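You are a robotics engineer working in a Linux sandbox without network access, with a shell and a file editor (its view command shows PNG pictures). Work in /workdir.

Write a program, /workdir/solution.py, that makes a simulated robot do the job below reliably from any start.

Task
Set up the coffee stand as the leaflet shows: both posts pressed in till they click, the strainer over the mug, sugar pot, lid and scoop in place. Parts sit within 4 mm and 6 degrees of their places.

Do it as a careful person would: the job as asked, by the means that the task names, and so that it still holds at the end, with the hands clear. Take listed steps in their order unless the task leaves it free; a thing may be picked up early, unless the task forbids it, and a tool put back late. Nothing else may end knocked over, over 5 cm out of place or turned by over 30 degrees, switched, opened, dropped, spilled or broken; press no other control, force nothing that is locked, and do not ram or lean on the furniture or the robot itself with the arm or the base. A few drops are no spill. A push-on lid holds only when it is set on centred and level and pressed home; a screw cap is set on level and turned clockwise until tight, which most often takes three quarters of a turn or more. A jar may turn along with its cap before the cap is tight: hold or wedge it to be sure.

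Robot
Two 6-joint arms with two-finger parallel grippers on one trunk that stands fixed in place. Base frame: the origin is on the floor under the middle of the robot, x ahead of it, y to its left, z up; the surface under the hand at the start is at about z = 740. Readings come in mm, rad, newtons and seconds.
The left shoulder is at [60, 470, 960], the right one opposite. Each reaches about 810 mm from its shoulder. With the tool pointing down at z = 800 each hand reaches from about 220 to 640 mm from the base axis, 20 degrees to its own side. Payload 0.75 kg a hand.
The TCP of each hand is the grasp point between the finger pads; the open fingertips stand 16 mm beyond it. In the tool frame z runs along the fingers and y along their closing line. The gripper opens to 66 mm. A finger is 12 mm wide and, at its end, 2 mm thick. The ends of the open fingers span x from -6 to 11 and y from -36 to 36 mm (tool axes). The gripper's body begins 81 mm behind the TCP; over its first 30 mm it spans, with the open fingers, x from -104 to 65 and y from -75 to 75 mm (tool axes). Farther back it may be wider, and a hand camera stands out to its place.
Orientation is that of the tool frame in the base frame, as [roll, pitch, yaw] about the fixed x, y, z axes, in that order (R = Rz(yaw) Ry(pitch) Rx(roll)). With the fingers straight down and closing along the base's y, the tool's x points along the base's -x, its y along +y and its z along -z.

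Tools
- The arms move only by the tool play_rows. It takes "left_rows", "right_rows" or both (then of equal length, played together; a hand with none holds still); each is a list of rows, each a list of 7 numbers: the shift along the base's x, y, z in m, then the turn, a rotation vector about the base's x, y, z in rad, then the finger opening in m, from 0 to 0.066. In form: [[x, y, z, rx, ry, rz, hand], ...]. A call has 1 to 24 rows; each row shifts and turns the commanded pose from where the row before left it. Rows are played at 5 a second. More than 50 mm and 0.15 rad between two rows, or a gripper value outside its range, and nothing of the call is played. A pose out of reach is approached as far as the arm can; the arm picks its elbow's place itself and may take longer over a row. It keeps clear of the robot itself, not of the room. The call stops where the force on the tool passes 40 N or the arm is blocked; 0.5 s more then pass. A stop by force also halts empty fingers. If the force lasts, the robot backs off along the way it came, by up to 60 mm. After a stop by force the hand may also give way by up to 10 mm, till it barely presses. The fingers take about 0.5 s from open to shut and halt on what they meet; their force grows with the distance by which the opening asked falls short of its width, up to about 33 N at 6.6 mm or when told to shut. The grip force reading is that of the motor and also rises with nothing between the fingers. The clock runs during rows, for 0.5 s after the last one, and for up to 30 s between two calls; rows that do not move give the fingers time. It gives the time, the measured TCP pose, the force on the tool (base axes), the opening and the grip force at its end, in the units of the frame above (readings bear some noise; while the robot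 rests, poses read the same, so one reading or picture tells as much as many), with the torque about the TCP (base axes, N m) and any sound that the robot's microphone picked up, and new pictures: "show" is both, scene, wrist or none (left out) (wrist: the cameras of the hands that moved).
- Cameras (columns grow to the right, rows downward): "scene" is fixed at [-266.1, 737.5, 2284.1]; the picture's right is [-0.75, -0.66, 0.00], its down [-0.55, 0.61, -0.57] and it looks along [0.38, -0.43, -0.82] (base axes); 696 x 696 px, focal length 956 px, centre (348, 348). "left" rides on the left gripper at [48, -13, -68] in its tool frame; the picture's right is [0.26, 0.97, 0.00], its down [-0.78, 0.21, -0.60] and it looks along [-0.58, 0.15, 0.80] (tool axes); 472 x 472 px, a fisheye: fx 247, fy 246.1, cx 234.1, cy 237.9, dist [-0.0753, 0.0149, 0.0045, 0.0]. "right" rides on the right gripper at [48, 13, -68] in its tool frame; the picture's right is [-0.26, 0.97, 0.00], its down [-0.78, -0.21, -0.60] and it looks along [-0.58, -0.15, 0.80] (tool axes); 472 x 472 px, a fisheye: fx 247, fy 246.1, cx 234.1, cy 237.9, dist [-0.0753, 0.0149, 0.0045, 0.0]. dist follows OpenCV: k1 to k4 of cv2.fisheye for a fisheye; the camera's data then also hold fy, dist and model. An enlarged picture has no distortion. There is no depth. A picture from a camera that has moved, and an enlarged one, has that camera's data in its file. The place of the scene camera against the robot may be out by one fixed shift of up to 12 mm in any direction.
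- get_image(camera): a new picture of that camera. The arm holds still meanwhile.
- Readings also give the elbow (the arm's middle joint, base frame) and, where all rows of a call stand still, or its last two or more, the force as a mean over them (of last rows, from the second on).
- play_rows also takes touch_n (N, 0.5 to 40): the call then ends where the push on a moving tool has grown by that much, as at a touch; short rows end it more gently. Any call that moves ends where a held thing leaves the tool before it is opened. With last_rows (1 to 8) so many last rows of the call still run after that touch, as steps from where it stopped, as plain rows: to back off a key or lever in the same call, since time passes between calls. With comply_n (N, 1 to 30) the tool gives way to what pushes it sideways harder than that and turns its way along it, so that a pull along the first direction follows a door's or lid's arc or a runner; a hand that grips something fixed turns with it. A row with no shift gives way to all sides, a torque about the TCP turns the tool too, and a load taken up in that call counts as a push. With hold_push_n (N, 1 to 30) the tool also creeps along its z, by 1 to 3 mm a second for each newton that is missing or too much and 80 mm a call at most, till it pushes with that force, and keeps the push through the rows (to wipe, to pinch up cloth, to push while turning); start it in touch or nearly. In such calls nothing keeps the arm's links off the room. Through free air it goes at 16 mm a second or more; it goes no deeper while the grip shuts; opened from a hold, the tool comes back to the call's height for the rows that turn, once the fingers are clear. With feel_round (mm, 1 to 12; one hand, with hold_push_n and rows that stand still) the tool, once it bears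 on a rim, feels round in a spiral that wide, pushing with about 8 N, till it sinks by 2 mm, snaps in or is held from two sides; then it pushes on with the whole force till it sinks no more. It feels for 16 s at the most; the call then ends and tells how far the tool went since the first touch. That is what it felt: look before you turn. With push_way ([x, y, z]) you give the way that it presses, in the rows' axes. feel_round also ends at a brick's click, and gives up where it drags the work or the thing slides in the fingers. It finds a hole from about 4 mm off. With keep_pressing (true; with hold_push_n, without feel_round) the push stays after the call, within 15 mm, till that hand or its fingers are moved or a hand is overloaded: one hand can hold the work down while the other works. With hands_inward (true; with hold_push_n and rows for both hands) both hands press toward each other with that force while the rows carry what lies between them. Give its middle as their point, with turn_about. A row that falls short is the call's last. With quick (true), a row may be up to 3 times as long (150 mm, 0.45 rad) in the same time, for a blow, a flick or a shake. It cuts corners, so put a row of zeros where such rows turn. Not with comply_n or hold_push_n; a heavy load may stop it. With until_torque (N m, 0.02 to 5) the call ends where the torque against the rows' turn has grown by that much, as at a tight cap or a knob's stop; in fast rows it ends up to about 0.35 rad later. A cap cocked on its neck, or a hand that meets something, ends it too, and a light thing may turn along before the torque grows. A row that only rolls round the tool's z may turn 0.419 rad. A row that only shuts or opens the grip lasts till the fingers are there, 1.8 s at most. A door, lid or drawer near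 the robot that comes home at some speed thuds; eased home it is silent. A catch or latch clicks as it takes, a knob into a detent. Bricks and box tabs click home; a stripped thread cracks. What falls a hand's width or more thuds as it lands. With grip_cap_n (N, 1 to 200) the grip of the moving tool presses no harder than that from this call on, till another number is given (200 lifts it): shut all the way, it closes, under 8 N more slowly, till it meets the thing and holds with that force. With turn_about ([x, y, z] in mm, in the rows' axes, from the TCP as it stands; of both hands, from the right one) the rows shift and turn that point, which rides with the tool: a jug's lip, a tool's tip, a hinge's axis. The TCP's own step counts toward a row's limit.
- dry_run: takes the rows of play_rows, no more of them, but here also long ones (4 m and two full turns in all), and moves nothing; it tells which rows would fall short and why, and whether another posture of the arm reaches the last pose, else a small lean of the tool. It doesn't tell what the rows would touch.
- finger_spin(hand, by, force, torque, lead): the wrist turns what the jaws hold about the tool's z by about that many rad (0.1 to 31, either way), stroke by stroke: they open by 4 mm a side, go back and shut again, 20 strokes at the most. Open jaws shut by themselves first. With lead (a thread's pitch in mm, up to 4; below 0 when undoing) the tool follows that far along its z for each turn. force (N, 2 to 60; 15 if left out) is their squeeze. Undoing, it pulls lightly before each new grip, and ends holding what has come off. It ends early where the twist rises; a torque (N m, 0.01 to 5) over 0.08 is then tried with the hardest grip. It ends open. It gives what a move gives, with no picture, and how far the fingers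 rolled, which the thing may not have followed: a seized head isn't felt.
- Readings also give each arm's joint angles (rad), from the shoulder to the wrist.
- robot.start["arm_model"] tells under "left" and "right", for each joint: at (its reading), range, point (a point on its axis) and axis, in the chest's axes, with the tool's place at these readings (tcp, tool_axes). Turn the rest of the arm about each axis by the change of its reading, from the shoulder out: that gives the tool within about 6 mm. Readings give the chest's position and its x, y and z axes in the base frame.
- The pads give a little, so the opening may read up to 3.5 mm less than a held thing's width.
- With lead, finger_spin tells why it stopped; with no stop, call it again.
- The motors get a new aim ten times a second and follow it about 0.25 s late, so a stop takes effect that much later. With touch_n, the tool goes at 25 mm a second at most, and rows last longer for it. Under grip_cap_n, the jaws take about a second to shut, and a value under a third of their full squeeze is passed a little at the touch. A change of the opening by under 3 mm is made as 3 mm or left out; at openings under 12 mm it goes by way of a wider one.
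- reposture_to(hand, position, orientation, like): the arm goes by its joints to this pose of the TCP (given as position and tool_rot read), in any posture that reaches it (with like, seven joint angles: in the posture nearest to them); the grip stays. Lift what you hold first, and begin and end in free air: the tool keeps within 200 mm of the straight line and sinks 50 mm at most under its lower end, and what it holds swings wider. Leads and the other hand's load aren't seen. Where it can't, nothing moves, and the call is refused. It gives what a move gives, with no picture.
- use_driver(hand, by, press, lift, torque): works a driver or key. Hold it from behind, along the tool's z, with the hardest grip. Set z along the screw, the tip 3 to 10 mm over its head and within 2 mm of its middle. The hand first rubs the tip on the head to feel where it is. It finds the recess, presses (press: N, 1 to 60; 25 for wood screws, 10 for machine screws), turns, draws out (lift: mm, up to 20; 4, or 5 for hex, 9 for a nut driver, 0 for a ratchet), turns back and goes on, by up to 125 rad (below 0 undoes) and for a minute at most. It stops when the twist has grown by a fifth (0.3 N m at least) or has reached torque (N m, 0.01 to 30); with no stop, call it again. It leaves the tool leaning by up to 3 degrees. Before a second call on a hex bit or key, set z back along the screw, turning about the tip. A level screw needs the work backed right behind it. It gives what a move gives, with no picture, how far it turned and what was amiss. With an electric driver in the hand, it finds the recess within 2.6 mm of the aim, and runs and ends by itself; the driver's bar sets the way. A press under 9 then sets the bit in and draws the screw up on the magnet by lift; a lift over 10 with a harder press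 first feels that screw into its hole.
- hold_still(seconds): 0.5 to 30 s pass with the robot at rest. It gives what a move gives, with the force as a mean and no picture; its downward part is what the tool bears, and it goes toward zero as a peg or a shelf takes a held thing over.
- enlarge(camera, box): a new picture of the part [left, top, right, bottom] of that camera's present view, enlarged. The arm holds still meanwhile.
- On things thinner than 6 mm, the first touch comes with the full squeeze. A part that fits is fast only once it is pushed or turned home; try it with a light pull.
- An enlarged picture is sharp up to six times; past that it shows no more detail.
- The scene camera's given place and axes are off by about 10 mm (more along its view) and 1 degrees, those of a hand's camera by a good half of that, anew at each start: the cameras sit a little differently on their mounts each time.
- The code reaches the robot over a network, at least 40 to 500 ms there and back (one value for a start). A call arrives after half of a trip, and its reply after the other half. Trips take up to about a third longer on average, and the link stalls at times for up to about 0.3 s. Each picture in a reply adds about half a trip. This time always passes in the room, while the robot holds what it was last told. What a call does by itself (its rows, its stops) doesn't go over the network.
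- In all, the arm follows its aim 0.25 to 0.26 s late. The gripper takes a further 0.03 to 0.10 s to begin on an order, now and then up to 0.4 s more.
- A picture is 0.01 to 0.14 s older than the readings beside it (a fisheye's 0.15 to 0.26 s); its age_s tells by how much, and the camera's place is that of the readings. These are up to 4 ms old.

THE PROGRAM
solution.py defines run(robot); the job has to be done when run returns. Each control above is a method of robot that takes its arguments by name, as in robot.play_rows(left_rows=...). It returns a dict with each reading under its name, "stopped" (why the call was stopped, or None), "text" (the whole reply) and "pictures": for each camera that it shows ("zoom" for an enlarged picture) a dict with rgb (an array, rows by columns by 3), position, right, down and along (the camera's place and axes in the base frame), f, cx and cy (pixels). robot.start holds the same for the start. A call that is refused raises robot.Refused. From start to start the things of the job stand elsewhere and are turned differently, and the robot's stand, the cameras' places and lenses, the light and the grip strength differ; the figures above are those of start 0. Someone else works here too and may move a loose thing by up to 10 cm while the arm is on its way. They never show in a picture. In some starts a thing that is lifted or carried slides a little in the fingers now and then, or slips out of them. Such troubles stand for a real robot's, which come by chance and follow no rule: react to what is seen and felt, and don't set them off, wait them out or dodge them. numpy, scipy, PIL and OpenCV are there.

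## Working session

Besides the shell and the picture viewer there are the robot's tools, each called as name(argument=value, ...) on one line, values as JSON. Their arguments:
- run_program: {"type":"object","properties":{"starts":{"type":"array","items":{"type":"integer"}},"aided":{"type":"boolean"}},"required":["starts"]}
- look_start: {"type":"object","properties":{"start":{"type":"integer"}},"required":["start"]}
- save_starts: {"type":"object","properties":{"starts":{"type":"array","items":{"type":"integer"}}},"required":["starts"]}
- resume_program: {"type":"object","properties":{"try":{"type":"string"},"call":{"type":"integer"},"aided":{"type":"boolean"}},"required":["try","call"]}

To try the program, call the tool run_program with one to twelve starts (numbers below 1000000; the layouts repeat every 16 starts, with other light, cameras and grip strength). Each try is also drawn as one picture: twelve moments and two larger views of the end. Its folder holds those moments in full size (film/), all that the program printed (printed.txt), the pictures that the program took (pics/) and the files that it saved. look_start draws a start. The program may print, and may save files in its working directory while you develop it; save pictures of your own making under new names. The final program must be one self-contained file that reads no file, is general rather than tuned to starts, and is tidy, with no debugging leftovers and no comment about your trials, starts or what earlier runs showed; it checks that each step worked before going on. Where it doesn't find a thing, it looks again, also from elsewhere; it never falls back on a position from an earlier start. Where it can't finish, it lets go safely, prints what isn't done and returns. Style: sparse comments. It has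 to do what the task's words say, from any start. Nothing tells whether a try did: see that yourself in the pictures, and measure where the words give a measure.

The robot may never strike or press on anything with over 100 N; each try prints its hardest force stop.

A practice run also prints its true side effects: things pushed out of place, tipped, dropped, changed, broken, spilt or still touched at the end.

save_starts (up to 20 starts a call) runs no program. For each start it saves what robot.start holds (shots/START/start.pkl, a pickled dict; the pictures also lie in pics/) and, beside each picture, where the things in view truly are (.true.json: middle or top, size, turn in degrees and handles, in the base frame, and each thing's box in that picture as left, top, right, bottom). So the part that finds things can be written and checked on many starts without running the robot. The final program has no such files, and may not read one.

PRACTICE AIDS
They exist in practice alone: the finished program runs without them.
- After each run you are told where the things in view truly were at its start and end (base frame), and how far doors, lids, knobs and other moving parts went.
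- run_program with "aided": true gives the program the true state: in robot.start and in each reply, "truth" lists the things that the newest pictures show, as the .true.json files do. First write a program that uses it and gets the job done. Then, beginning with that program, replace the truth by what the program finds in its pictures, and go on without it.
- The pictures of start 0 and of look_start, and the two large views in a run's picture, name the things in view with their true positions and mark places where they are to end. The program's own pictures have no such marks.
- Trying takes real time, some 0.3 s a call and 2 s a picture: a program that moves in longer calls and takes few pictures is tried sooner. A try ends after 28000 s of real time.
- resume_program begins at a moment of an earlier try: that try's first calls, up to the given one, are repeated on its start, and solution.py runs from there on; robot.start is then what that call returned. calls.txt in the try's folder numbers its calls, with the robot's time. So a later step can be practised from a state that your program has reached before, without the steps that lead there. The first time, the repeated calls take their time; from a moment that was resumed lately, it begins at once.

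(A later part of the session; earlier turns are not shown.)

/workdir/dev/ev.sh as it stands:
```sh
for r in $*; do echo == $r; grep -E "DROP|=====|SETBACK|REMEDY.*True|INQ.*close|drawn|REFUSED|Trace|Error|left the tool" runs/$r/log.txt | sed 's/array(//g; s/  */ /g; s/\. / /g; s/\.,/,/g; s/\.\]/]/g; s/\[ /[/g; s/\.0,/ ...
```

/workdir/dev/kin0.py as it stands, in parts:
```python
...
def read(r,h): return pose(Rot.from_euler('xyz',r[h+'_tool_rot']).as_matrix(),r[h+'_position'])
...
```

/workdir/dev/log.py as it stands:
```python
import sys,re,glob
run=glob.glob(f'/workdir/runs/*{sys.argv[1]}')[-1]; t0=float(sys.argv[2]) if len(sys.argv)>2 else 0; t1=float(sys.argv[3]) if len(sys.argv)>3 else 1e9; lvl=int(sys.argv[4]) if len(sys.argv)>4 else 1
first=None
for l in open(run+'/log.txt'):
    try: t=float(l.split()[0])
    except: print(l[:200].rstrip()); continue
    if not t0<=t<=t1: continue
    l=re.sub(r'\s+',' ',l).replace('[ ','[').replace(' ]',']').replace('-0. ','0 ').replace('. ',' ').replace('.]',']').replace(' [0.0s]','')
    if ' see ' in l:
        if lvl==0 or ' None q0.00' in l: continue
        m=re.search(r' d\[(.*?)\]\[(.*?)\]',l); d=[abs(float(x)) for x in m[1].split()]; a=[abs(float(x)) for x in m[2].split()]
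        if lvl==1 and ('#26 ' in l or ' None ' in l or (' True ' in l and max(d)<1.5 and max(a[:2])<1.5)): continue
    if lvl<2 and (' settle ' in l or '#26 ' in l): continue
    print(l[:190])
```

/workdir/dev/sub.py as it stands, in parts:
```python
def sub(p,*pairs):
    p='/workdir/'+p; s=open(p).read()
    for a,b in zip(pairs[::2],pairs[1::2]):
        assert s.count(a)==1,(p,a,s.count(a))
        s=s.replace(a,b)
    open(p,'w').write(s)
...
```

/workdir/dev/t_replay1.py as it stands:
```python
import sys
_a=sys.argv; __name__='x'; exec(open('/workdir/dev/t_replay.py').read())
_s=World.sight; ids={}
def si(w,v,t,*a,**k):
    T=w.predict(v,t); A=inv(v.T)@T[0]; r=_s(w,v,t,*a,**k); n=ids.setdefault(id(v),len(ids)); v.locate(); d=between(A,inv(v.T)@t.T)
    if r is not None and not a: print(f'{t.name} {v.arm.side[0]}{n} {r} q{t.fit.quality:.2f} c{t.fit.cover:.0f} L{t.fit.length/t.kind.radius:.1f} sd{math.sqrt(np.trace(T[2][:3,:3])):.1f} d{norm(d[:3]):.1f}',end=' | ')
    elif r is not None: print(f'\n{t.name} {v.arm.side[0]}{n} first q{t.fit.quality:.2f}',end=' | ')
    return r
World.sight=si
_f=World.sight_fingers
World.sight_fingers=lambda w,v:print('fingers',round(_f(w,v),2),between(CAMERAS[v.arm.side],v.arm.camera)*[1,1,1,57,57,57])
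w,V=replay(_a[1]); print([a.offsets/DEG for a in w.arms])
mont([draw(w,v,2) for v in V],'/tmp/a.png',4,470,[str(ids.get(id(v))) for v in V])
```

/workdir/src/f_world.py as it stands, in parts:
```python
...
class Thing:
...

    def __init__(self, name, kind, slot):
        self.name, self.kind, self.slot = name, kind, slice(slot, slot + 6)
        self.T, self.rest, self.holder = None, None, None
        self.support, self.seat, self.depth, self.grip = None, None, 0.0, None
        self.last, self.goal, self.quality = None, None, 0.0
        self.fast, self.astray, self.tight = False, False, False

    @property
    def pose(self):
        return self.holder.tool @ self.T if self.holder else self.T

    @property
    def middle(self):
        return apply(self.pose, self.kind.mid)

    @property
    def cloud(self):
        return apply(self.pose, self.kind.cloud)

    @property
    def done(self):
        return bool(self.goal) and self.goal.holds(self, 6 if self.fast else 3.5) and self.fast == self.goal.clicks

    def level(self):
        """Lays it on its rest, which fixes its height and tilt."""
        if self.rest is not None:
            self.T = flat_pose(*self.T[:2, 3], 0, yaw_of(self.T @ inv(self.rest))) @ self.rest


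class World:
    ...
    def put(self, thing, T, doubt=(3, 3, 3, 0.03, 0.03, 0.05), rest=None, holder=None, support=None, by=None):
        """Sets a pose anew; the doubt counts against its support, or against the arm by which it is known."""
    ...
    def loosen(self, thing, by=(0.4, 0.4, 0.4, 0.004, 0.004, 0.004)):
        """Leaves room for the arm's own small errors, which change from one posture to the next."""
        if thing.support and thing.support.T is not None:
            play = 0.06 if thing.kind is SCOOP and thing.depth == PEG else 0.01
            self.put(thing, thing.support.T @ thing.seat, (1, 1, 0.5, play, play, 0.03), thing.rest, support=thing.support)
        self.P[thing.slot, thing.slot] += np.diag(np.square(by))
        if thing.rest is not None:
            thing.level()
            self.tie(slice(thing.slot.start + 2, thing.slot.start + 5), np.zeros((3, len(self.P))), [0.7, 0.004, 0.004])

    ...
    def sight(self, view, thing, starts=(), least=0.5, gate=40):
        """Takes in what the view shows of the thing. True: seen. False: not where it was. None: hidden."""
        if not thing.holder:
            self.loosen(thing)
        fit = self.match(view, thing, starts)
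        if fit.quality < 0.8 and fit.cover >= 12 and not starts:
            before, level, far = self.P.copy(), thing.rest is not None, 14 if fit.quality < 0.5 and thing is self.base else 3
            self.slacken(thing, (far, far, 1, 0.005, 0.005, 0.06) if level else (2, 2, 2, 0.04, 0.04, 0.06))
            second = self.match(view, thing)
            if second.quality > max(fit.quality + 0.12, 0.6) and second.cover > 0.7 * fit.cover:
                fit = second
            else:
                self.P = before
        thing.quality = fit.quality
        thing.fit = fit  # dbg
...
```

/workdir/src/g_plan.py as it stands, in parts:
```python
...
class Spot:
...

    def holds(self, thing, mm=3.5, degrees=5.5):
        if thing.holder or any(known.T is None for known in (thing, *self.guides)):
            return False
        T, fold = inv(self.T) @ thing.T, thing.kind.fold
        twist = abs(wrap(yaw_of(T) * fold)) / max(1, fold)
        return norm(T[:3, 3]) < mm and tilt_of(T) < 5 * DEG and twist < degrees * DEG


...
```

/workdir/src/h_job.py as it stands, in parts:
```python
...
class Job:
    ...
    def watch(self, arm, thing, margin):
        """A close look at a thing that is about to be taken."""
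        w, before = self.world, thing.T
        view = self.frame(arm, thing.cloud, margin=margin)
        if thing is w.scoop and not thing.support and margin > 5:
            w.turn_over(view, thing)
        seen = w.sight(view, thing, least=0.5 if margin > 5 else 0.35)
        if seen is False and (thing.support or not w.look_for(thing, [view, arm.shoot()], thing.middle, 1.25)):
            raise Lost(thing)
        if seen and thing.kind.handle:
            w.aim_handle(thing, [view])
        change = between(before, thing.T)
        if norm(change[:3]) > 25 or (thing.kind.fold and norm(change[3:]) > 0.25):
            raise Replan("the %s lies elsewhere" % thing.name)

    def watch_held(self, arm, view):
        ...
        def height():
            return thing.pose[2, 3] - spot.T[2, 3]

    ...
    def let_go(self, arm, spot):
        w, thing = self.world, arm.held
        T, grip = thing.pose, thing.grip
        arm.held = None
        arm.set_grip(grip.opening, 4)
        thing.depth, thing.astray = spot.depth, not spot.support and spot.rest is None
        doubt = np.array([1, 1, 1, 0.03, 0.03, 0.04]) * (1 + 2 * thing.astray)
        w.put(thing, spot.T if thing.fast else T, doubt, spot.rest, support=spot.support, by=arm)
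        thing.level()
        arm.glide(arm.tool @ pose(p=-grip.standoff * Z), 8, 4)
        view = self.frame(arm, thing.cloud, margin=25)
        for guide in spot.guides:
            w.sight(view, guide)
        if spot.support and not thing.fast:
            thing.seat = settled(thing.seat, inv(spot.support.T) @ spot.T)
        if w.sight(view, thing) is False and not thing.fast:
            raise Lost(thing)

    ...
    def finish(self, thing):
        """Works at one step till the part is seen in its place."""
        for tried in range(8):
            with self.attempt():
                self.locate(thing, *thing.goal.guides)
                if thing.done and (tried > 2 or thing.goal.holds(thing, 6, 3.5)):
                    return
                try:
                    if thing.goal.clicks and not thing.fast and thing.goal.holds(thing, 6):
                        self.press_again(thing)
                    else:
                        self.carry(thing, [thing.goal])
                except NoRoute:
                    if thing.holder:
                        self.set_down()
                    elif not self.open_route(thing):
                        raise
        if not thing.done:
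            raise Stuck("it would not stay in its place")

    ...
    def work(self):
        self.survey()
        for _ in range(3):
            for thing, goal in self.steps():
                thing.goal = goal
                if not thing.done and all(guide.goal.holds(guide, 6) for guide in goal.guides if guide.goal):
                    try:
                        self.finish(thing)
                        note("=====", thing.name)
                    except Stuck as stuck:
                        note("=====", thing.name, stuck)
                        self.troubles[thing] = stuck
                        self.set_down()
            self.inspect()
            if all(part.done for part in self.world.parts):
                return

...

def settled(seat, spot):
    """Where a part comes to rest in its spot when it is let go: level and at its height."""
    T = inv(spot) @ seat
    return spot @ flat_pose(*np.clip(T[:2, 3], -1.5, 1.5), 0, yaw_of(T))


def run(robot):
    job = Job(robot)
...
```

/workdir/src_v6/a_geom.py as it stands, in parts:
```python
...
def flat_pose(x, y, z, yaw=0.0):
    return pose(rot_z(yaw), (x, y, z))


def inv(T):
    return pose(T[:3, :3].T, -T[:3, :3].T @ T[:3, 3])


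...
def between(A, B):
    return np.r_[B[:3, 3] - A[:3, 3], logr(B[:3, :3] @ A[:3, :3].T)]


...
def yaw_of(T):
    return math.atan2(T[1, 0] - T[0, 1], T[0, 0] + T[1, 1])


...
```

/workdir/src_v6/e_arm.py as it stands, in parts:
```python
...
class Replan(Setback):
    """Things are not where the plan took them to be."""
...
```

run_program(starts=[48,53,54,55,57,58,59,61], aided=true)

```text
start 48: the program ran to its end; ended at 587 s after 298 calls; force stops 0; side effects: none; picture: runs/018_start48/film.png
truly, at the start (base frame, mm): stand base middle [321.0, 48.0, 752.0], turned -58.0 degrees; coffee scoop middle [595.0, 57.0, 746.0], turned 5.0 degrees; enamel mug middle [508.0, 19.0, 768.0], turned -47.0 degrees; sugar pot middle [690.0, -341.0, 763.0], turned -139.0 degrees; sugar pot lid middle [369.0, -293.0, 753.0], turned -88.0 degrees; ring yoke middle [376.0, 293.0, 754.0], turned -108.0 degrees; flannel strainer middle [518.0, -257.0, 796.0], turned -43.0 degrees; turned post middle [620.0, 359.0, 827.0], turned -100.0 degrees; turned post middle [610.0, 300.0, 827.0], turned -100.0 degrees; yoke rest middle [402.0, 258.0, 746.0], turned -66.0 degrees; strainer beaker middle [534.0, -239.0, 780.0], turned -113.0 degrees; peg block middle [610.0, 300.0, 751.0], turned -100.0 degrees
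truly, at the end (base frame, mm): stand base middle [320.0, 48.0, 752.0], turned -58.0 degrees; coffee scoop middle [396.0, -6.0, 800.0], turned -59.0 degrees; enamel mug middle [293.0, 72.0, 786.0], turned -58.0 degrees; sugar pot middle [347.0, -29.0, 781.0], turned 25.0 degrees; sugar pot lid middle [347.0, -28.0, 811.0], turned -139.0 degrees; ring yoke middle [302.0, 78.0, 900.0], turned -58.0 degrees; flannel strainer middle [284.0, 67.0, 883.0], turned -59.0 degrees; turned post middle [333.0, 28.0, 829.0], turned -146.0 degrees; turned post middle [272.0, 127.0, 829.0], turned -148.0 degrees
118 mug; 174 pot; 221 lid; 346 scoop; 402 post_b; 454 post_a; 500 yoke; 559 strainer;

start 53: the program ran to its end; ended at 743 s after 335 calls; force stops 0; side effects: none; picture: runs/018_start53/film.png
truly, at the start (base frame, mm): stand base middle [558.0, -22.0, 752.0], turned -87.0 degrees; coffee scoop middle [665.0, 310.0, 746.0], turned 131.0 degrees; enamel mug middle [331.0, -80.0, 768.0], turned -55.0 degrees; sugar pot middle [496.0, -302.0, 763.0], turned -30.0 degrees; sugar pot lid middle [455.0, -488.0, 753.0], turned 58.0 degrees; ring yoke middle [360.0, 237.0, 754.0], turned 176.0 degrees; flannel strainer middle [622.0, -261.0, 796.0], turned -24.0 degrees; turned post middle [561.0, 381.0, 827.0], turned -89.0 degrees; turned post middle [562.0, 321.0, 827.0], turned -89.0 degrees; yoke rest middle [423.0, 289.0, 746.0], turned -85.0 degrees; strainer beaker middle [632.0, -240.0, 780.0], turned -94.0 degrees; peg block middle [562.0, 321.0, 751.0], turned -89.0 degrees
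truly, at the end (base frame, mm): stand base middle [558.0, -20.0, 752.0], turned -86.0 degrees; coffee scoop middle [599.0, -103.0, 800.0], turned -86.0 degrees; enamel mug middle [546.0, 14.0, 786.0], turned -86.0 degrees; sugar pot middle [545.0, -100.0, 781.0], turned 95.0 degrees; sugar pot lid middle [544.0, -100.0, 811.0], turned -167.0 degrees; ring yoke middle [555.0, 14.0, 900.0], turned 94.0 degrees; flannel strainer middle [533.0, 14.0, 883.0], turned -86.0 degrees; turned post middle [559.0, -43.0, 829.0], turned -36.0 degrees; turned post middle [552.0, 73.0, 829.0], turned -27.0 degrees
128 mug; 189 pot; 249 lid; 453 scoop; 520 post_b; 580 post_a; 635 yoke; 710 strainer;

start 54: the program ran to its end; ended at 926 s after 445 calls; force stops 0; side effects: none; picture: runs/018_start54/film.png
truly, at the start (base frame, mm): stand base middle [543.0, 32.0, 752.0], turned 28.0 degrees; coffee scoop middle [501.0, 380.0, 746.0], turned 125.0 degrees; enamel mug middle [525.0, -337.0, 768.0], turned -104.0 degrees; sugar pot middle [346.0, 105.0, 763.0], turned 19.0 degrees; sugar pot lid middle [332.0, -134.0, 753.0], turned -132.0 degrees; ring yoke middle [434.0, 277.0, 755.0], turned 34.0 degrees; flannel strainer middle [589.0, -179.0, 796.0], turned -18.0 degrees; turned post middle [585.0, 315.0, 827.0], turned -94.0 degrees; turned post middle [581.0, 255.0, 827.0], turned -94.0 degrees; strainer beaker middle [596.0, -157.0, 780.0], turned -88.0 degrees; yoke rest middle [440.0, 328.0, 746.0], turned -72.0 degrees
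truly, at the end (base frame, mm): stand base middle [541.0, 34.0, 752.0], turned 29.0 degrees; coffee scoop middle [598.0, 107.0, 800.0], turned 29.0 degrees; enamel mug middle [515.0, 7.0, 786.0], turned 29.0 degrees; sugar pot middle [621.0, 58.0, 781.0], turned 100.0 degrees; sugar pot lid middle [621.0, 58.0, 811.0], turned -55.0 degrees; ring yoke middle [511.0, 17.0, 900.0], turned -150.0 degrees; flannel strainer middle [524.0, -4.0, 883.0], turned 29.0 degrees; turned post middle [561.0, 45.0, 829.0], turned -51.0 degrees; turned post middle [460.0, -11.0, 829.0], turned -91.0 degrees; yoke rest middle [441.0, 327.0, 746.0], turned -72.0 degrees
142 mug; 251 pot; 301 lid; 549 scoop; 607 post_a; 662 post_b; 825 yoke; 897 strainer;

start 55: the program ran to its end; ended at 2269 s after 1102 calls; force stops 4, the hardest at 42 N; side effects: none; picture: runs/018_start55/film.png
truly, at the start (base frame, mm): stand base middle [456.0, 89.0, 752.0], turned 157.0 degrees; coffee scoop middle [643.0, 197.0, 746.0], turned -11.0 degrees; enamel mug middle [375.0, -303.0, 768.0], turned -106.0 degrees; sugar pot middle [314.0, -108.0, 763.0], turned 57.0 degrees; sugar pot lid middle [607.0, -84.0, 753.0], turned -94.0 degrees; ring yoke middle [412.0, 288.0, 754.0], turned 64.0 degrees; flannel strainer middle [664.0, -197.0, 796.0], turned -20.0 degrees; turned post middle [596.0, 423.0, 827.0], turned -89.0 degrees; turned post middle [597.0, 363.0, 827.0], turned -89.0 degrees; strainer beaker middle [672.0, -174.0, 780.0], turned -90.0 degrees
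truly, at the end (base frame, mm): stand base middle [455.0, 88.0, 752.0], turned 156.0 degrees; coffee scoop middle [363.0, 89.0, 800.0], turned 156.0 degrees; enamel mug middle [491.0, 84.0, 786.0], turned 156.0 degrees; sugar pot middle [389.0, 137.0, 781.0], turned -29.0 degrees; sugar pot lid middle [388.0, 137.0, 811.0], turned -47.0 degrees; ring yoke middle [330.0, 284.0, 746.0], turned 57.0 degrees; flannel strainer middle [357.0, 290.0, 756.0], turned 87.0 degrees; turned post middle [540.0, 51.0, 829.0], turned -93.0 degrees; turned post middle [434.0, 97.0, 829.0], turned -115.0 degrees; yoke rest middle [466.0, 302.0, 746.0], turned -90.0 degrees; peg block middle [596.0, 363.0, 751.0], turned -89.0 degrees
111 mug; 172 pot; 224 lid; 264 scoop no hand can bring the scoop there; 343 post_b; 392 post_a; 438 yoke; 582 strainer; 705 scoop; 1785 yoke the yoke did not get there;     reply = self.note(self.call("play_rows", **{self.side + "_rows": rows[first:first + 24]}, **options))
                      ~~~~~~~~~^^^^^^^^^^^^^^^^^^^^^^^^^^^^^^^^^^^^^^^^^^^^^^^^^^^^^^^^^^^^^^^^^^^^^^^^^
  File "solution.py", line 721, in call
    return getattr(self.robot, tool)(**arguments)
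           ~~~~~~~~~~~~~~~~~~~~~~~~~^^^^^^^^^^^^^
  File "solution.py", line 2458, in g
    if _S['calls'] > globals().get('MAXCALLS', 1100): raise RuntimeError('too many calls')
                                                      ^^^^^^^^^^^^^^^^^^^^^^^^^^^^^^^^^^^^
RuntimeError: too many calls

start 57: the program ran to its end; ended at 640 s after 321 calls; force stops 0; side effects: none; picture: runs/018_start57/film.png
truly, at the start (base frame, mm): stand base middle [488.0, -18.0, 752.0], turned -13.0 degrees; coffee scoop middle [484.0, 97.0, 746.0], turned 79.0 degrees; enamel mug middle [421.0, -294.0, 768.0], turned 114.0 degrees; sugar pot middle [626.0, -423.0, 763.0], turned -148.0 degrees; sugar pot lid middle [276.0, -313.0, 753.0], turned 18.0 degrees; ring yoke middle [336.0, 291.0, 746.0], turned 82.0 degrees; flannel strainer middle [576.0, -278.0, 796.0], turned 19.0 degrees; turned post middle [562.0, 322.0, 827.0], turned -82.0 degrees; turned post middle [570.0, 262.0, 827.0], turned -82.0 degrees; strainer beaker middle [569.0, -255.0, 780.0], turned -51.0 degrees; yoke rest middle [465.0, 200.0, 746.0], turned -90.0 degrees; peg block middle [570.0, 262.0, 751.0], turned -82.0 degrees
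truly, at the end (base frame, mm): stand base middle [487.0, -18.0, 752.0], turned -14.0 degrees; coffee scoop middle [578.0, -3.0, 800.0], turned -13.0 degrees; enamel mug middle [450.0, -20.0, 786.0], turned -13.0 degrees; sugar pot middle [560.0, -55.0, 781.0], turned -177.0 degrees; sugar pot lid middle [560.0, -55.0, 811.0], turned 166.0 degrees; ring yoke middle [453.0, -10.0, 900.0], turned -14.0 degrees; flannel strainer middle [446.0, -35.0, 883.0], turned -14.0 degrees; turned post middle [509.0, -24.0, 829.0], turned -24.0 degrees; turned post middle [397.0, 4.0, 829.0], turned -101.0 degrees
136 mug; 190 pot; 243 lid; 378 scoop; 440 post_a; 494 post_b; 542 yoke; 612 strainer;

start 58: the program ran to its end; ended at 647 s after 357 calls; force stops 0; side effects: none; picture: runs/018_start58/film.png
truly, at the start (base frame, mm): stand base middle [564.0, 191.0, 752.0], turned 33.0 degrees; coffee scoop middle [462.0, 449.0, 746.0], turned -10.0 degrees; enamel mug middle [348.0, 170.0, 768.0], turned -125.0 degrees; sugar pot middle [325.0, 2.0, 763.0], turned 47.0 degrees; sugar pot lid middle [562.0, -242.0, 753.0], turned 97.0 degrees; ring yoke middle [296.0, 326.0, 754.0], turned 160.0 degrees; flannel strainer middle [532.0, -7.0, 796.0], turned 7.0 degrees; turned post middle [607.0, 496.0, 827.0], turned -96.0 degrees; turned post middle [601.0, 437.0, 827.0], turned -96.0 degrees; yoke rest middle [361.0, 346.0, 746.0], turned -91.0 degrees; strainer beaker middle [529.0, 17.0, 780.0], turned -63.0 degrees; peg block middle [601.0, 437.0, 751.0], turned -96.0 degrees
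truly, at the end (base frame, mm): stand base middle [564.0, 191.0, 752.0], turned 33.0 degrees; coffee scoop middle [617.0, 267.0, 800.0], turned 33.0 degrees; enamel mug middle [541.0, 163.0, 786.0], turned 32.0 degrees; sugar pot middle [641.0, 220.0, 781.0], turned 155.0 degrees; sugar pot lid middle [641.0, 221.0, 811.0], turned 78.0 degrees; ring yoke middle [534.0, 173.0, 900.0], turned 33.0 degrees; flannel strainer middle [545.0, 150.0, 883.0], turned 32.0 degrees; turned post middle [486.0, 141.0, 829.0], turned -137.0 degrees; turned post middle [583.0, 204.0, 829.0], turned -117.0 degrees; yoke rest middle [362.0, 345.0, 746.0], turned -90.0 degrees
121 mug; 179 pot; 287 lid; 405 scoop; 469 post_a; 520 post_b; 576 yoke; 626 strainer;

start 59: the program ran to its end; ended at 830 s after 383 calls; force stops 0; side effects: none; picture: runs/018_start59/film.png
truly, at the start (base frame, mm): stand base middle [473.0, 197.0, 752.0], turned 175.0 degrees; coffee scoop middle [502.0, -41.0, 746.0], turned -144.0 degrees; enamel mug middle [326.0, 7.0, 768.0], turned 13.0 degrees; sugar pot middle [613.0, -191.0, 763.0], turned -88.0 degrees; sugar pot lid middle [651.0, -355.0, 753.0], turned -42.0 degrees; ring yoke middle [369.0, 406.0, 746.0], turned 61.0 degrees; flannel strainer middle [530.0, -160.0, 796.0], turned 0.0 degrees; turned post middle [571.0, 435.0, 827.0], turned -69.0 degrees; turned post middle [593.0, 379.0, 827.0], turned -69.0 degrees; yoke rest middle [465.0, 350.0, 746.0], turned -90.0 degrees; strainer beaker middle [530.0, -136.0, 780.0], turned -70.0 degrees; peg block middle [593.0, 379.0, 751.0], turned -69.0 degrees
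truly, at the end (base frame, mm): stand base middle [473.0, 197.0, 752.0], turned 175.0 degrees; coffee scoop middle [385.0, 168.0, 800.0], turned 175.0 degrees; enamel mug middle [509.0, 204.0, 786.0], turned 175.0 degrees; sugar pot middle [394.0, 220.0, 781.0], turned -2.0 degrees; sugar pot lid middle [394.0, 220.0, 811.0], turned -134.0 degrees; ring yoke middle [508.0, 193.0, 900.0], turned 175.0 degrees; flannel strainer middle [511.0, 217.0, 883.0], turned 176.0 degrees; turned post middle [565.0, 189.0, 829.0], turned -73.0 degrees; turned post middle [450.0, 199.0, 829.0], turned 166.0 degrees; yoke rest middle [465.0, 350.0, 746.0], turned -90.0 degrees
153 mug; 273 pot; 389 lid; 450 scoop; 515 post_b; 585 post_a; 643 yoke; 805 strainer;

start 61: the program ran to its end; ended at 962 s after 497 calls; force stops 0; side effects: none; picture: runs/018_start61/film.png
truly, at the start (base frame, mm): stand base middle [591.0, 184.0, 752.0], turned -92.0 degrees; coffee scoop middle [726.0, 435.0, 746.0], turned -172.0 degrees; enamel mug middle [405.0, -96.0, 768.0], turned -145.0 degrees; sugar pot middle [558.0, -189.0, 763.0], turned 157.0 degrees; sugar pot lid middle [571.0, -268.0, 753.0], turned -77.0 degrees; ring yoke middle [309.0, 121.0, 746.0], turned 103.0 degrees; flannel strainer middle [522.0, -63.0, 796.0], turned 3.0 degrees; turned post middle [567.0, 481.0, 827.0], turned -83.0 degrees; turned post middle [574.0, 421.0, 827.0], turned -83.0 degrees; strainer beaker middle [521.0, -39.0, 780.0], turned -67.0 degrees
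truly, at the end (base frame, mm): stand base middle [591.0, 184.0, 752.0], turned -93.0 degrees; coffee scoop middle [623.0, 97.0, 800.0], turned -93.0 degrees; enamel mug middle [583.0, 219.0, 786.0], turned -93.0 degrees; sugar pot middle [569.0, 104.0, 781.0], turned -156.0 degrees; sugar pot lid middle [570.0, 104.0, 811.0], turned -35.0 degrees; ring yoke middle [593.0, 218.0, 900.0], turned -93.0 degrees; flannel strainer middle [568.0, 218.0, 883.0], turned -93.0 degrees; turned post middle [590.0, 161.0, 829.0], turned -132.0 degrees; turned post middle [596.0, 277.0, 829.0], turned -104.0 degrees; yoke rest middle [465.0, 400.0, 746.0], turned -90.0 degrees
119 mug; 215 pot; 321 lid; 484 scoop; 548 post_b; 617 post_a; 694 yoke; 865 strainer; 942 strainer;
```

```bash
cd /workdir; W=150 sh dev/ev.sh 018_start55 | grep -v INQ | head -42; for s in 48 53 54 57 58 59 61; do W=150 sh dev/ev.sh 018_start$s | grep -v -E "INQ|===== [a-z_]*$"; done
```

```text
== 018_start55
 111.0 #54 ===== mug
 171.7 #92 ===== pot
 224.1 #124 ===== lid
 263.6 #138 REMEDY open_route scoop True [1.9s]
 263.6 #138 ===== scoop no hand can bring the scoop there
 343.0 #167 ===== post_b
 391.7 #197 ===== post_a
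 438.4 #227 ===== yoke
 582.0 #302 ===== strainer
 705.1 #362 ===== scoop
 903.7 #488 SETBACK the yoke does not go in
1000.1 #550 SETBACK the yoke does not go in
1172.4 #648 SETBACK the yoke does not go in
1245.3 #694 SETBACK the yoke gone
1392.4 #769 SETBACK the yoke gone
1418.6 #781 SETBACK the yoke gone
1445.4 #791 SETBACK the yoke gone
1473.9 #801 SETBACK the yoke gone
1502.4 #811 SETBACK the yoke gone
1530.7 #821 SETBACK the yoke gone
1558.9 #831 SETBACK the yoke gone
1586.2 #841 SETBACK the yoke gone
1612.0 #851 SETBACK the yoke gone
1637.4 #861 SETBACK the yoke gone
1663.2 #871 SETBACK the yoke gone
1693.8 #881 SETBACK the yoke gone
1723.9 #891 SETBACK the yoke gone
1755.2 #901 SETBACK the yoke gone
1785.0 #911 SETBACK the yoke gone
1785.0 #911 ===== yoke the yoke did not get there
1836.1 #931 SETBACK the yoke gone
1868.2 #943 SETBACK the yoke gone
1899.0 #955 SETBACK the yoke gone
1936.8 #972 SETBACK the yoke gone
1968.0 #984 SETBACK the yoke gone
2000.5 #996 SETBACK the yoke gone
2042.7 #1014 SETBACK the yoke gone
2074.1 #1026 SETBACK the yoke gone
2107.6 #1038 SETBACK the yoke gone
2139.9 #1050 SETBACK the yoke gone
2168.7 #1062 SETBACK the yoke gone
== 018_start48
== 018_start53
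 248.6 #117 REMEDY open_route scoop True [31.1s]
== 018_start54
 160.2 #67 SETBACK the pot lies elsewhere
 378.7 #179 SETBACK the scoop gone
 800.1 #384 SETBACK the yoke does not go in
== 018_start57
 261.9 #129 SETBACK the scoop lies elsewhere
== 018_start58
 193.0 #96 SETBACK the lid lies elsewhere
== 018_start59
 78.6 #29 SETBACK the mug lies elsewhere
 87.6 #35 SETBACK the mug lies elsewhere
 93.9 #38 SETBACK the mug lies elsewhere
== 018_start61
 393.8 #202 SETBACK the left arm cannot reach that far
 401.4 #204 SETBACK the left arm stopped: out of reach
 408.1 #205 SETBACK the left arm stopped: out of reach
```

```bash
cd /workdir && python3 dev/log.py 018_start55 224 264 0 | cut -c1-150; echo ...;  python3 dev/log.py 018_start55 582 830 1 | grep -v stair | cut -c1-165 | head -70
```

```text
 224.1 #124 ===== lid 
 235.3 #128 INQ0 scoop wide p128 -0.38[-0.45][598 307 800]t0 -0.38[-0.45][545 56 802]t0 true [([643.0, 197.0, 746.0], 90)] [1s] 
 246.5 #132 INQ1 scoop wide p132 0.48[0.41][666 172 746]t90 0.48[0.41][662 181 746]t90 true [([643.0, 197.0, 746.0], 90)] [2s] 
 246.5 #133 INQ2 scoop close p133 0.80[0.73][644 200 745]t90 0.56[0.49][641 196 746]t90 true [([643.0, 197.0, 746.0], 90)] [6s] 
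 263.6 #137 INQ3 scoop wide p137 1.05[1.05][640 201 756]t100 0.90[0.83][644 201 746]t90 true [([643.0, 197.0, 746.0], 90)] [1s] 
 263.6 #138 INQ4 scoop close p138 0.86[0.84, 0.73][644 201 745]t90 0.86[0.83, 0.74][644 201 745]t90 true [([643.0, 197.0, 746.0], 90)] [7s] 
 263.6 #138 PLAN scoop none [7.9s] 
 263.6 #138 PLAN scoop none [1.9s] 
 263.6 #138 REMEDY make_room scoop False [1.9s] 
 263.6 #138 REMEDY open_route scoop True [1.9s] 
 263.6 #138 PLAN scoop none [4.5s] 
 263.6 #138 PLAN scoop none [5.0s] 
 263.6 #138 REMEDY make_room scoop False [5.0s] 
 263.6 #138 PLAN scoop none [12.8s] 
 263.6 #138 PLAN post_a none [0.2s] 
 263.6 #138 PLAN post_b none 
 263.6 #138 REMEDY rake scoop False [13.1s] 
 263.6 #138 REMEDY open_route scoop False [18.1s] 
 263.6 #138 ===== scoop no hand can bring the scoop there 
 263.6 #138 PLAN post_b left cost0.4 w17.2 gc0.0 lean28>28 to base[544.8 56.6 750.1] 
...
 582.0 #302 see yoke p302 True q0.90 c123 d[-0.7 1.1 -0.3][-3.5 1.4 -3.4] err[1.9 3.1 0.1] true[489.0, 75.0, 900.0] yaw157/157 tilt0/1 
 582.0 #302 see strainer p302 True q0.67 c204 d[0.6 -3.4 2.6][3.7 -1.6 3.6] err[0.7 2 0.6] true[500.0, 98.0, 883.0] yaw157/158 tilt0/1 
 582.0 #302 ===== strainer 
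 587.5 #304 see yoke p304 True q0.88 c98 d[1 1.7 -0.4][-0.9 0.1 0.7] err[2.5 3.7 0.4] true[489.0, 75.0, 900.0] yaw157/158 tilt0/1 
 597.2 #308 see post_b p308 True q0.94 c33 d[0.8 0.2 -0.7][1 -4.3 0] err[-2.4 2.8 -0.8] true[542.0, 53.0, 829.0] yaw-93/158 tilt0/4 
 597.2 #308 PLAN scoop left cost8.9 w12 gc1.5 lean22>22 to None[275 269 746] [3.8s] 
 622.1 #320 at [-1.1 1 -2.2] [-8.9 4.3 4.8] 
 624.1 #321 grip 0 -> 10.5 f[-7.2 3.1 4.1] 
 626.5 #323 PLAN scoop left cost5.8 w12 gc0.0 lean22>22 to None[275 269 746] [3.3s] 
 652.6 #331 grip 21.0 -> 20.4 f[0.6 -0.9 0.6] 
 655.2 #333 PLAN scoop left cost2.7 w12 gc0.7 lean37>55 to base[366.5 90.9 747.8] [1.8s] 
 674.9 #343 at [-0.7 -0.9 -0.8] [-5.8 4 8.6] 
 676.7 #344 grip 0 -> 10.6 f[-3.5 2.2 6.8] 
 678.9 #346 PLAN scoop left cost1.5 w12 gc0.0 lean37>55 to base[366.3 91.1 747.8] 
 696.7 #356 entry -5.0 [0.7 -0.7] [-4.6 10.1 2.9] 
 698.9 #357 down 0.4 [-2 -0.5 7.1] 
 699.9 #359 seen [0.3 -0.8 3.3 0.5 0.4 -0.1] 
 702.1 #360 grip 22 -> 21.6 f[-2.1 5.4 0.2] 
 705.1 #362 see scoop p362 True q0.86 c92 d[-0.3 0.4 -2.7][-0.8 -0.2 -0.7] err[2.8 4.1 0.5] true[364.0, 88.0, 800.0] yaw157/157 tilt0/0 
 705.1 #362 ===== scoop 
 705.1 #362 PLAN yoke left cost0.1 w32 gc0.1 lean10>10 to base[485.7 78.1 893.8] [0.1s] 
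 720.6 #371 at [0.6 0 -0.6] [-4.6 4.7 0.5] 
 722.4 #372 grip 0 -> 31.2 f[-4.3 4.8 0.9] 
 724.9 #374 PLAN yoke left cost0.0 w32 gc0.0 lean9>9 to base[485.4 77.2 893.3] 
 728.1 #376 see yoke* p376 False q0.49 c141 d[0 0 0][0 0 0] err[3.3 1.2 -0.3] true[482.0, 75.0, 957.0] yaw154/155 tilt0/0 
 728.1 #376 see yoke* p376 True q0.55 c136 d[0.6 -0.1 1.4][-0.5 -1.5 -0] err[3.7 1.1 1.1] true[482.0, 75.0, 957.0] yaw154/155 tilt0/1 
 728.1 #377 see yoke* p377 False q0.93 c200 d[0 0 0][0 0 0] err[2.9 1.1 0.7] true[483.0, 75.0, 958.0] yaw154/155 tilt0/2 
 728.1 #377 see yoke* p377 True q0.94 c199 d[-0.1 0 -1.8][0.4 1.3 -0.1] err[2.9 1.1 -1.2] true[483.0, 75.0, 958.0] yaw154/155 tilt0/0 
 732.0 #379 see yoke* p379 False q0.43 c181 d[0 0 0][0 0 0] err[3.6 2.2 -1.9] true[481.0, 75.0, 923.0] yaw154/155 tilt1/0 
 740.0 #383 entry -2.6 [0.8 -1] [-7.3 7.2 0] 
 742.2 #384 down 13.0 [4.8 -5.5 6.4] 
 744.1 #385 pressed 12.9 [-2 2.1 17.7] 
 754.9 #392 entry -1.2 [1 -0.3] [-4.9 4.8 0.7] 
 766.9 #400 entry -0.8 [-1.3 0.5] [-6.4 6.8 0.5] 
 777.2 #407 entry -2.8 [2.3 -1.7] [-7.1 6.7 0] 
 779.4 #408 down 1.6 [1.9 -1.4 4.7] 
 780.4 #410 seen [5.4 -2.7 3.9 0.6 -0.8 -179] 
 783.0 #411 grip 48.0 -> 48.2 f[-0.1 0 -0.8] 
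 785.6 #413 see yoke p413 True q0.82 c172 d[-0.6 0.3 2.8][-1.1 -6.2 -0.1] err[2.9 2.7 -1.7] true[487.0, 72.0, 908.0] yaw154/155 tilt7/7 
 785.6 #413 PLAN yoke left cost0.1 w32 gc0.1 lean7>0 to base[485.7 77 894.3] 
 799.0 #422 at [-1 0.6 -1] [-3.1 3 0.9] 
 800.8 #423 grip 0 -> 31.2 f[-5.2 5.3 0.4] 
 803.1 #425 PLAN yoke left cost0.1 w32 gc0.0 lean7>0 to base[485.6 77 894] 
 818.9 #435 entry -2.0 [0.1 -1.3] [-8.4 7.6 -0.2] 
 821.1 #437 see yoke* p437 False q0.68 c285 d[0 0 0][0 0 0] err[3.5 1.6 -2.1] true[482.0, 74.0, 925.0] yaw154/154 tilt1/1 
```

```bash
cd /workdir && export OMP_NUM_THREADS=1 OPENBLAS_NUM_THREADS=1 && cat > /tmp/e.py <<'E'
exec(open('/workdir/dev/sub.py').read())
sub('src/f_world.py',
'''    def level(self):
''','''    @property
    def snug(self):
        return self.done and self.goal.holds(self, 6, 3.5)

    def level(self):
''',
'''            self.put(thing, thing.support.T @ thing.seat, (1, 1, 0.5, play, play, 0.03), thing.rest, support=thing.support)
''','''            T = thing.goal.settled(thing.T) if thing.done else thing.support.T @ thing.seat
            self.put(thing, T, (1, 1, 0.5, play, play, 0.03), thing.rest, support=thing.support)
''',
'''        if fit.quality < 0.8 and fit.cover >= 12 and not starts:
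''','''        if fit.quality < 0.8 and fit.cover >= 12 and not starts and not thing.fast:
''')
sub('src/g_plan.py',
'''    def holds(self, thing, mm=3.5, degrees=5.5):
''','''    def settled(self, T):
        """Where a part at about T comes to rest here: level and at the spot's height."""
        T = inv(self.T) @ T
        return self.T @ flat_pose(*np.clip(T[:2, 3], -self.play, self.play), 0, yaw_of(T))

    def holds(self, thing, mm=3.5, degrees=5.5):
''',
'''    @property
    def exit(self):
        return self.lift * Z
''','''    @property
    def play(self):
        return 0.3 if self.clicks else 1.5

    @property
    def exit(self):
        return self.lift * Z
''')
sub('src/h_job.py',
'''            thing.seat = settled(thing.seat, inv(spot.support.T) @ spot.T)
''','''            thing.T = spot.settled(thing.T)
            thing.seat = inv(spot.support.T) @ thing.T
''',
'''def settled(seat, spot):
    """Where a part comes to rest in its spot when it is let go: level and at its height."""
    T = inv(spot) @ seat
    return spot @ flat_pose(*np.clip(T[:2, 3], -1.5, 1.5), 0, yaw_of(T))


''','',
'''                if thing.done and (tried > 2 or thing.goal.holds(thing, 6, 3.5)):
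''','''                if thing.snug or (thing.done and tried > 2):
''',
'''        change = between(before, thing.T)
''','''        change = between(before, thing.T)
        if thing.snug and margin > 5:
            raise Replan("the %s is in its place after all" % thing.name)
''',
'''                if not thing.done and all(guide.goal.holds(guide, 6) for guide in goal.guides if guide.goal):
''','''                ready = all(guide.fast or guide.goal.holds(guide, 6) for guide in goal.guides if guide.goal)
                if ready and not thing.done and not any(part.support is thing for part in self.world.parts if thing.T is not None):
''')
E
python3 /tmp/e.py; python3 dev/t_replay1.py 018_start55 | tail -4 | cut -c1-300
```

```text
mug r2 first q0.62 | mug r6 False q0.48 c121 L21.0 sd6.6 d0.0 | mug r7 True q0.54 c70 L12.1 sd5.3 d0.9 | mug r3 False q0.49 c139 L24.2 sd6.8 d0.1 | 
rest l1 first q0.99 | 
rest l1 first q0.99 | rest l4 True q0.86 c20 L2.7 sd6.2 d0.5 | rest l5 True q0.85 c48 L6.5 sd4.3 d0.8 | rest l0 True q0.93 c35 L4.7 sd6.2 d0.6 | 018_start55 18s abs6 rel0.8 mug ['scoop']
[array([-0.99, -0.03, -0.27,  1.76,  0.88, -0.27]), array([ 0.17,  0.25, -0.47,  0.36, -0.73,  0.47])]
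```

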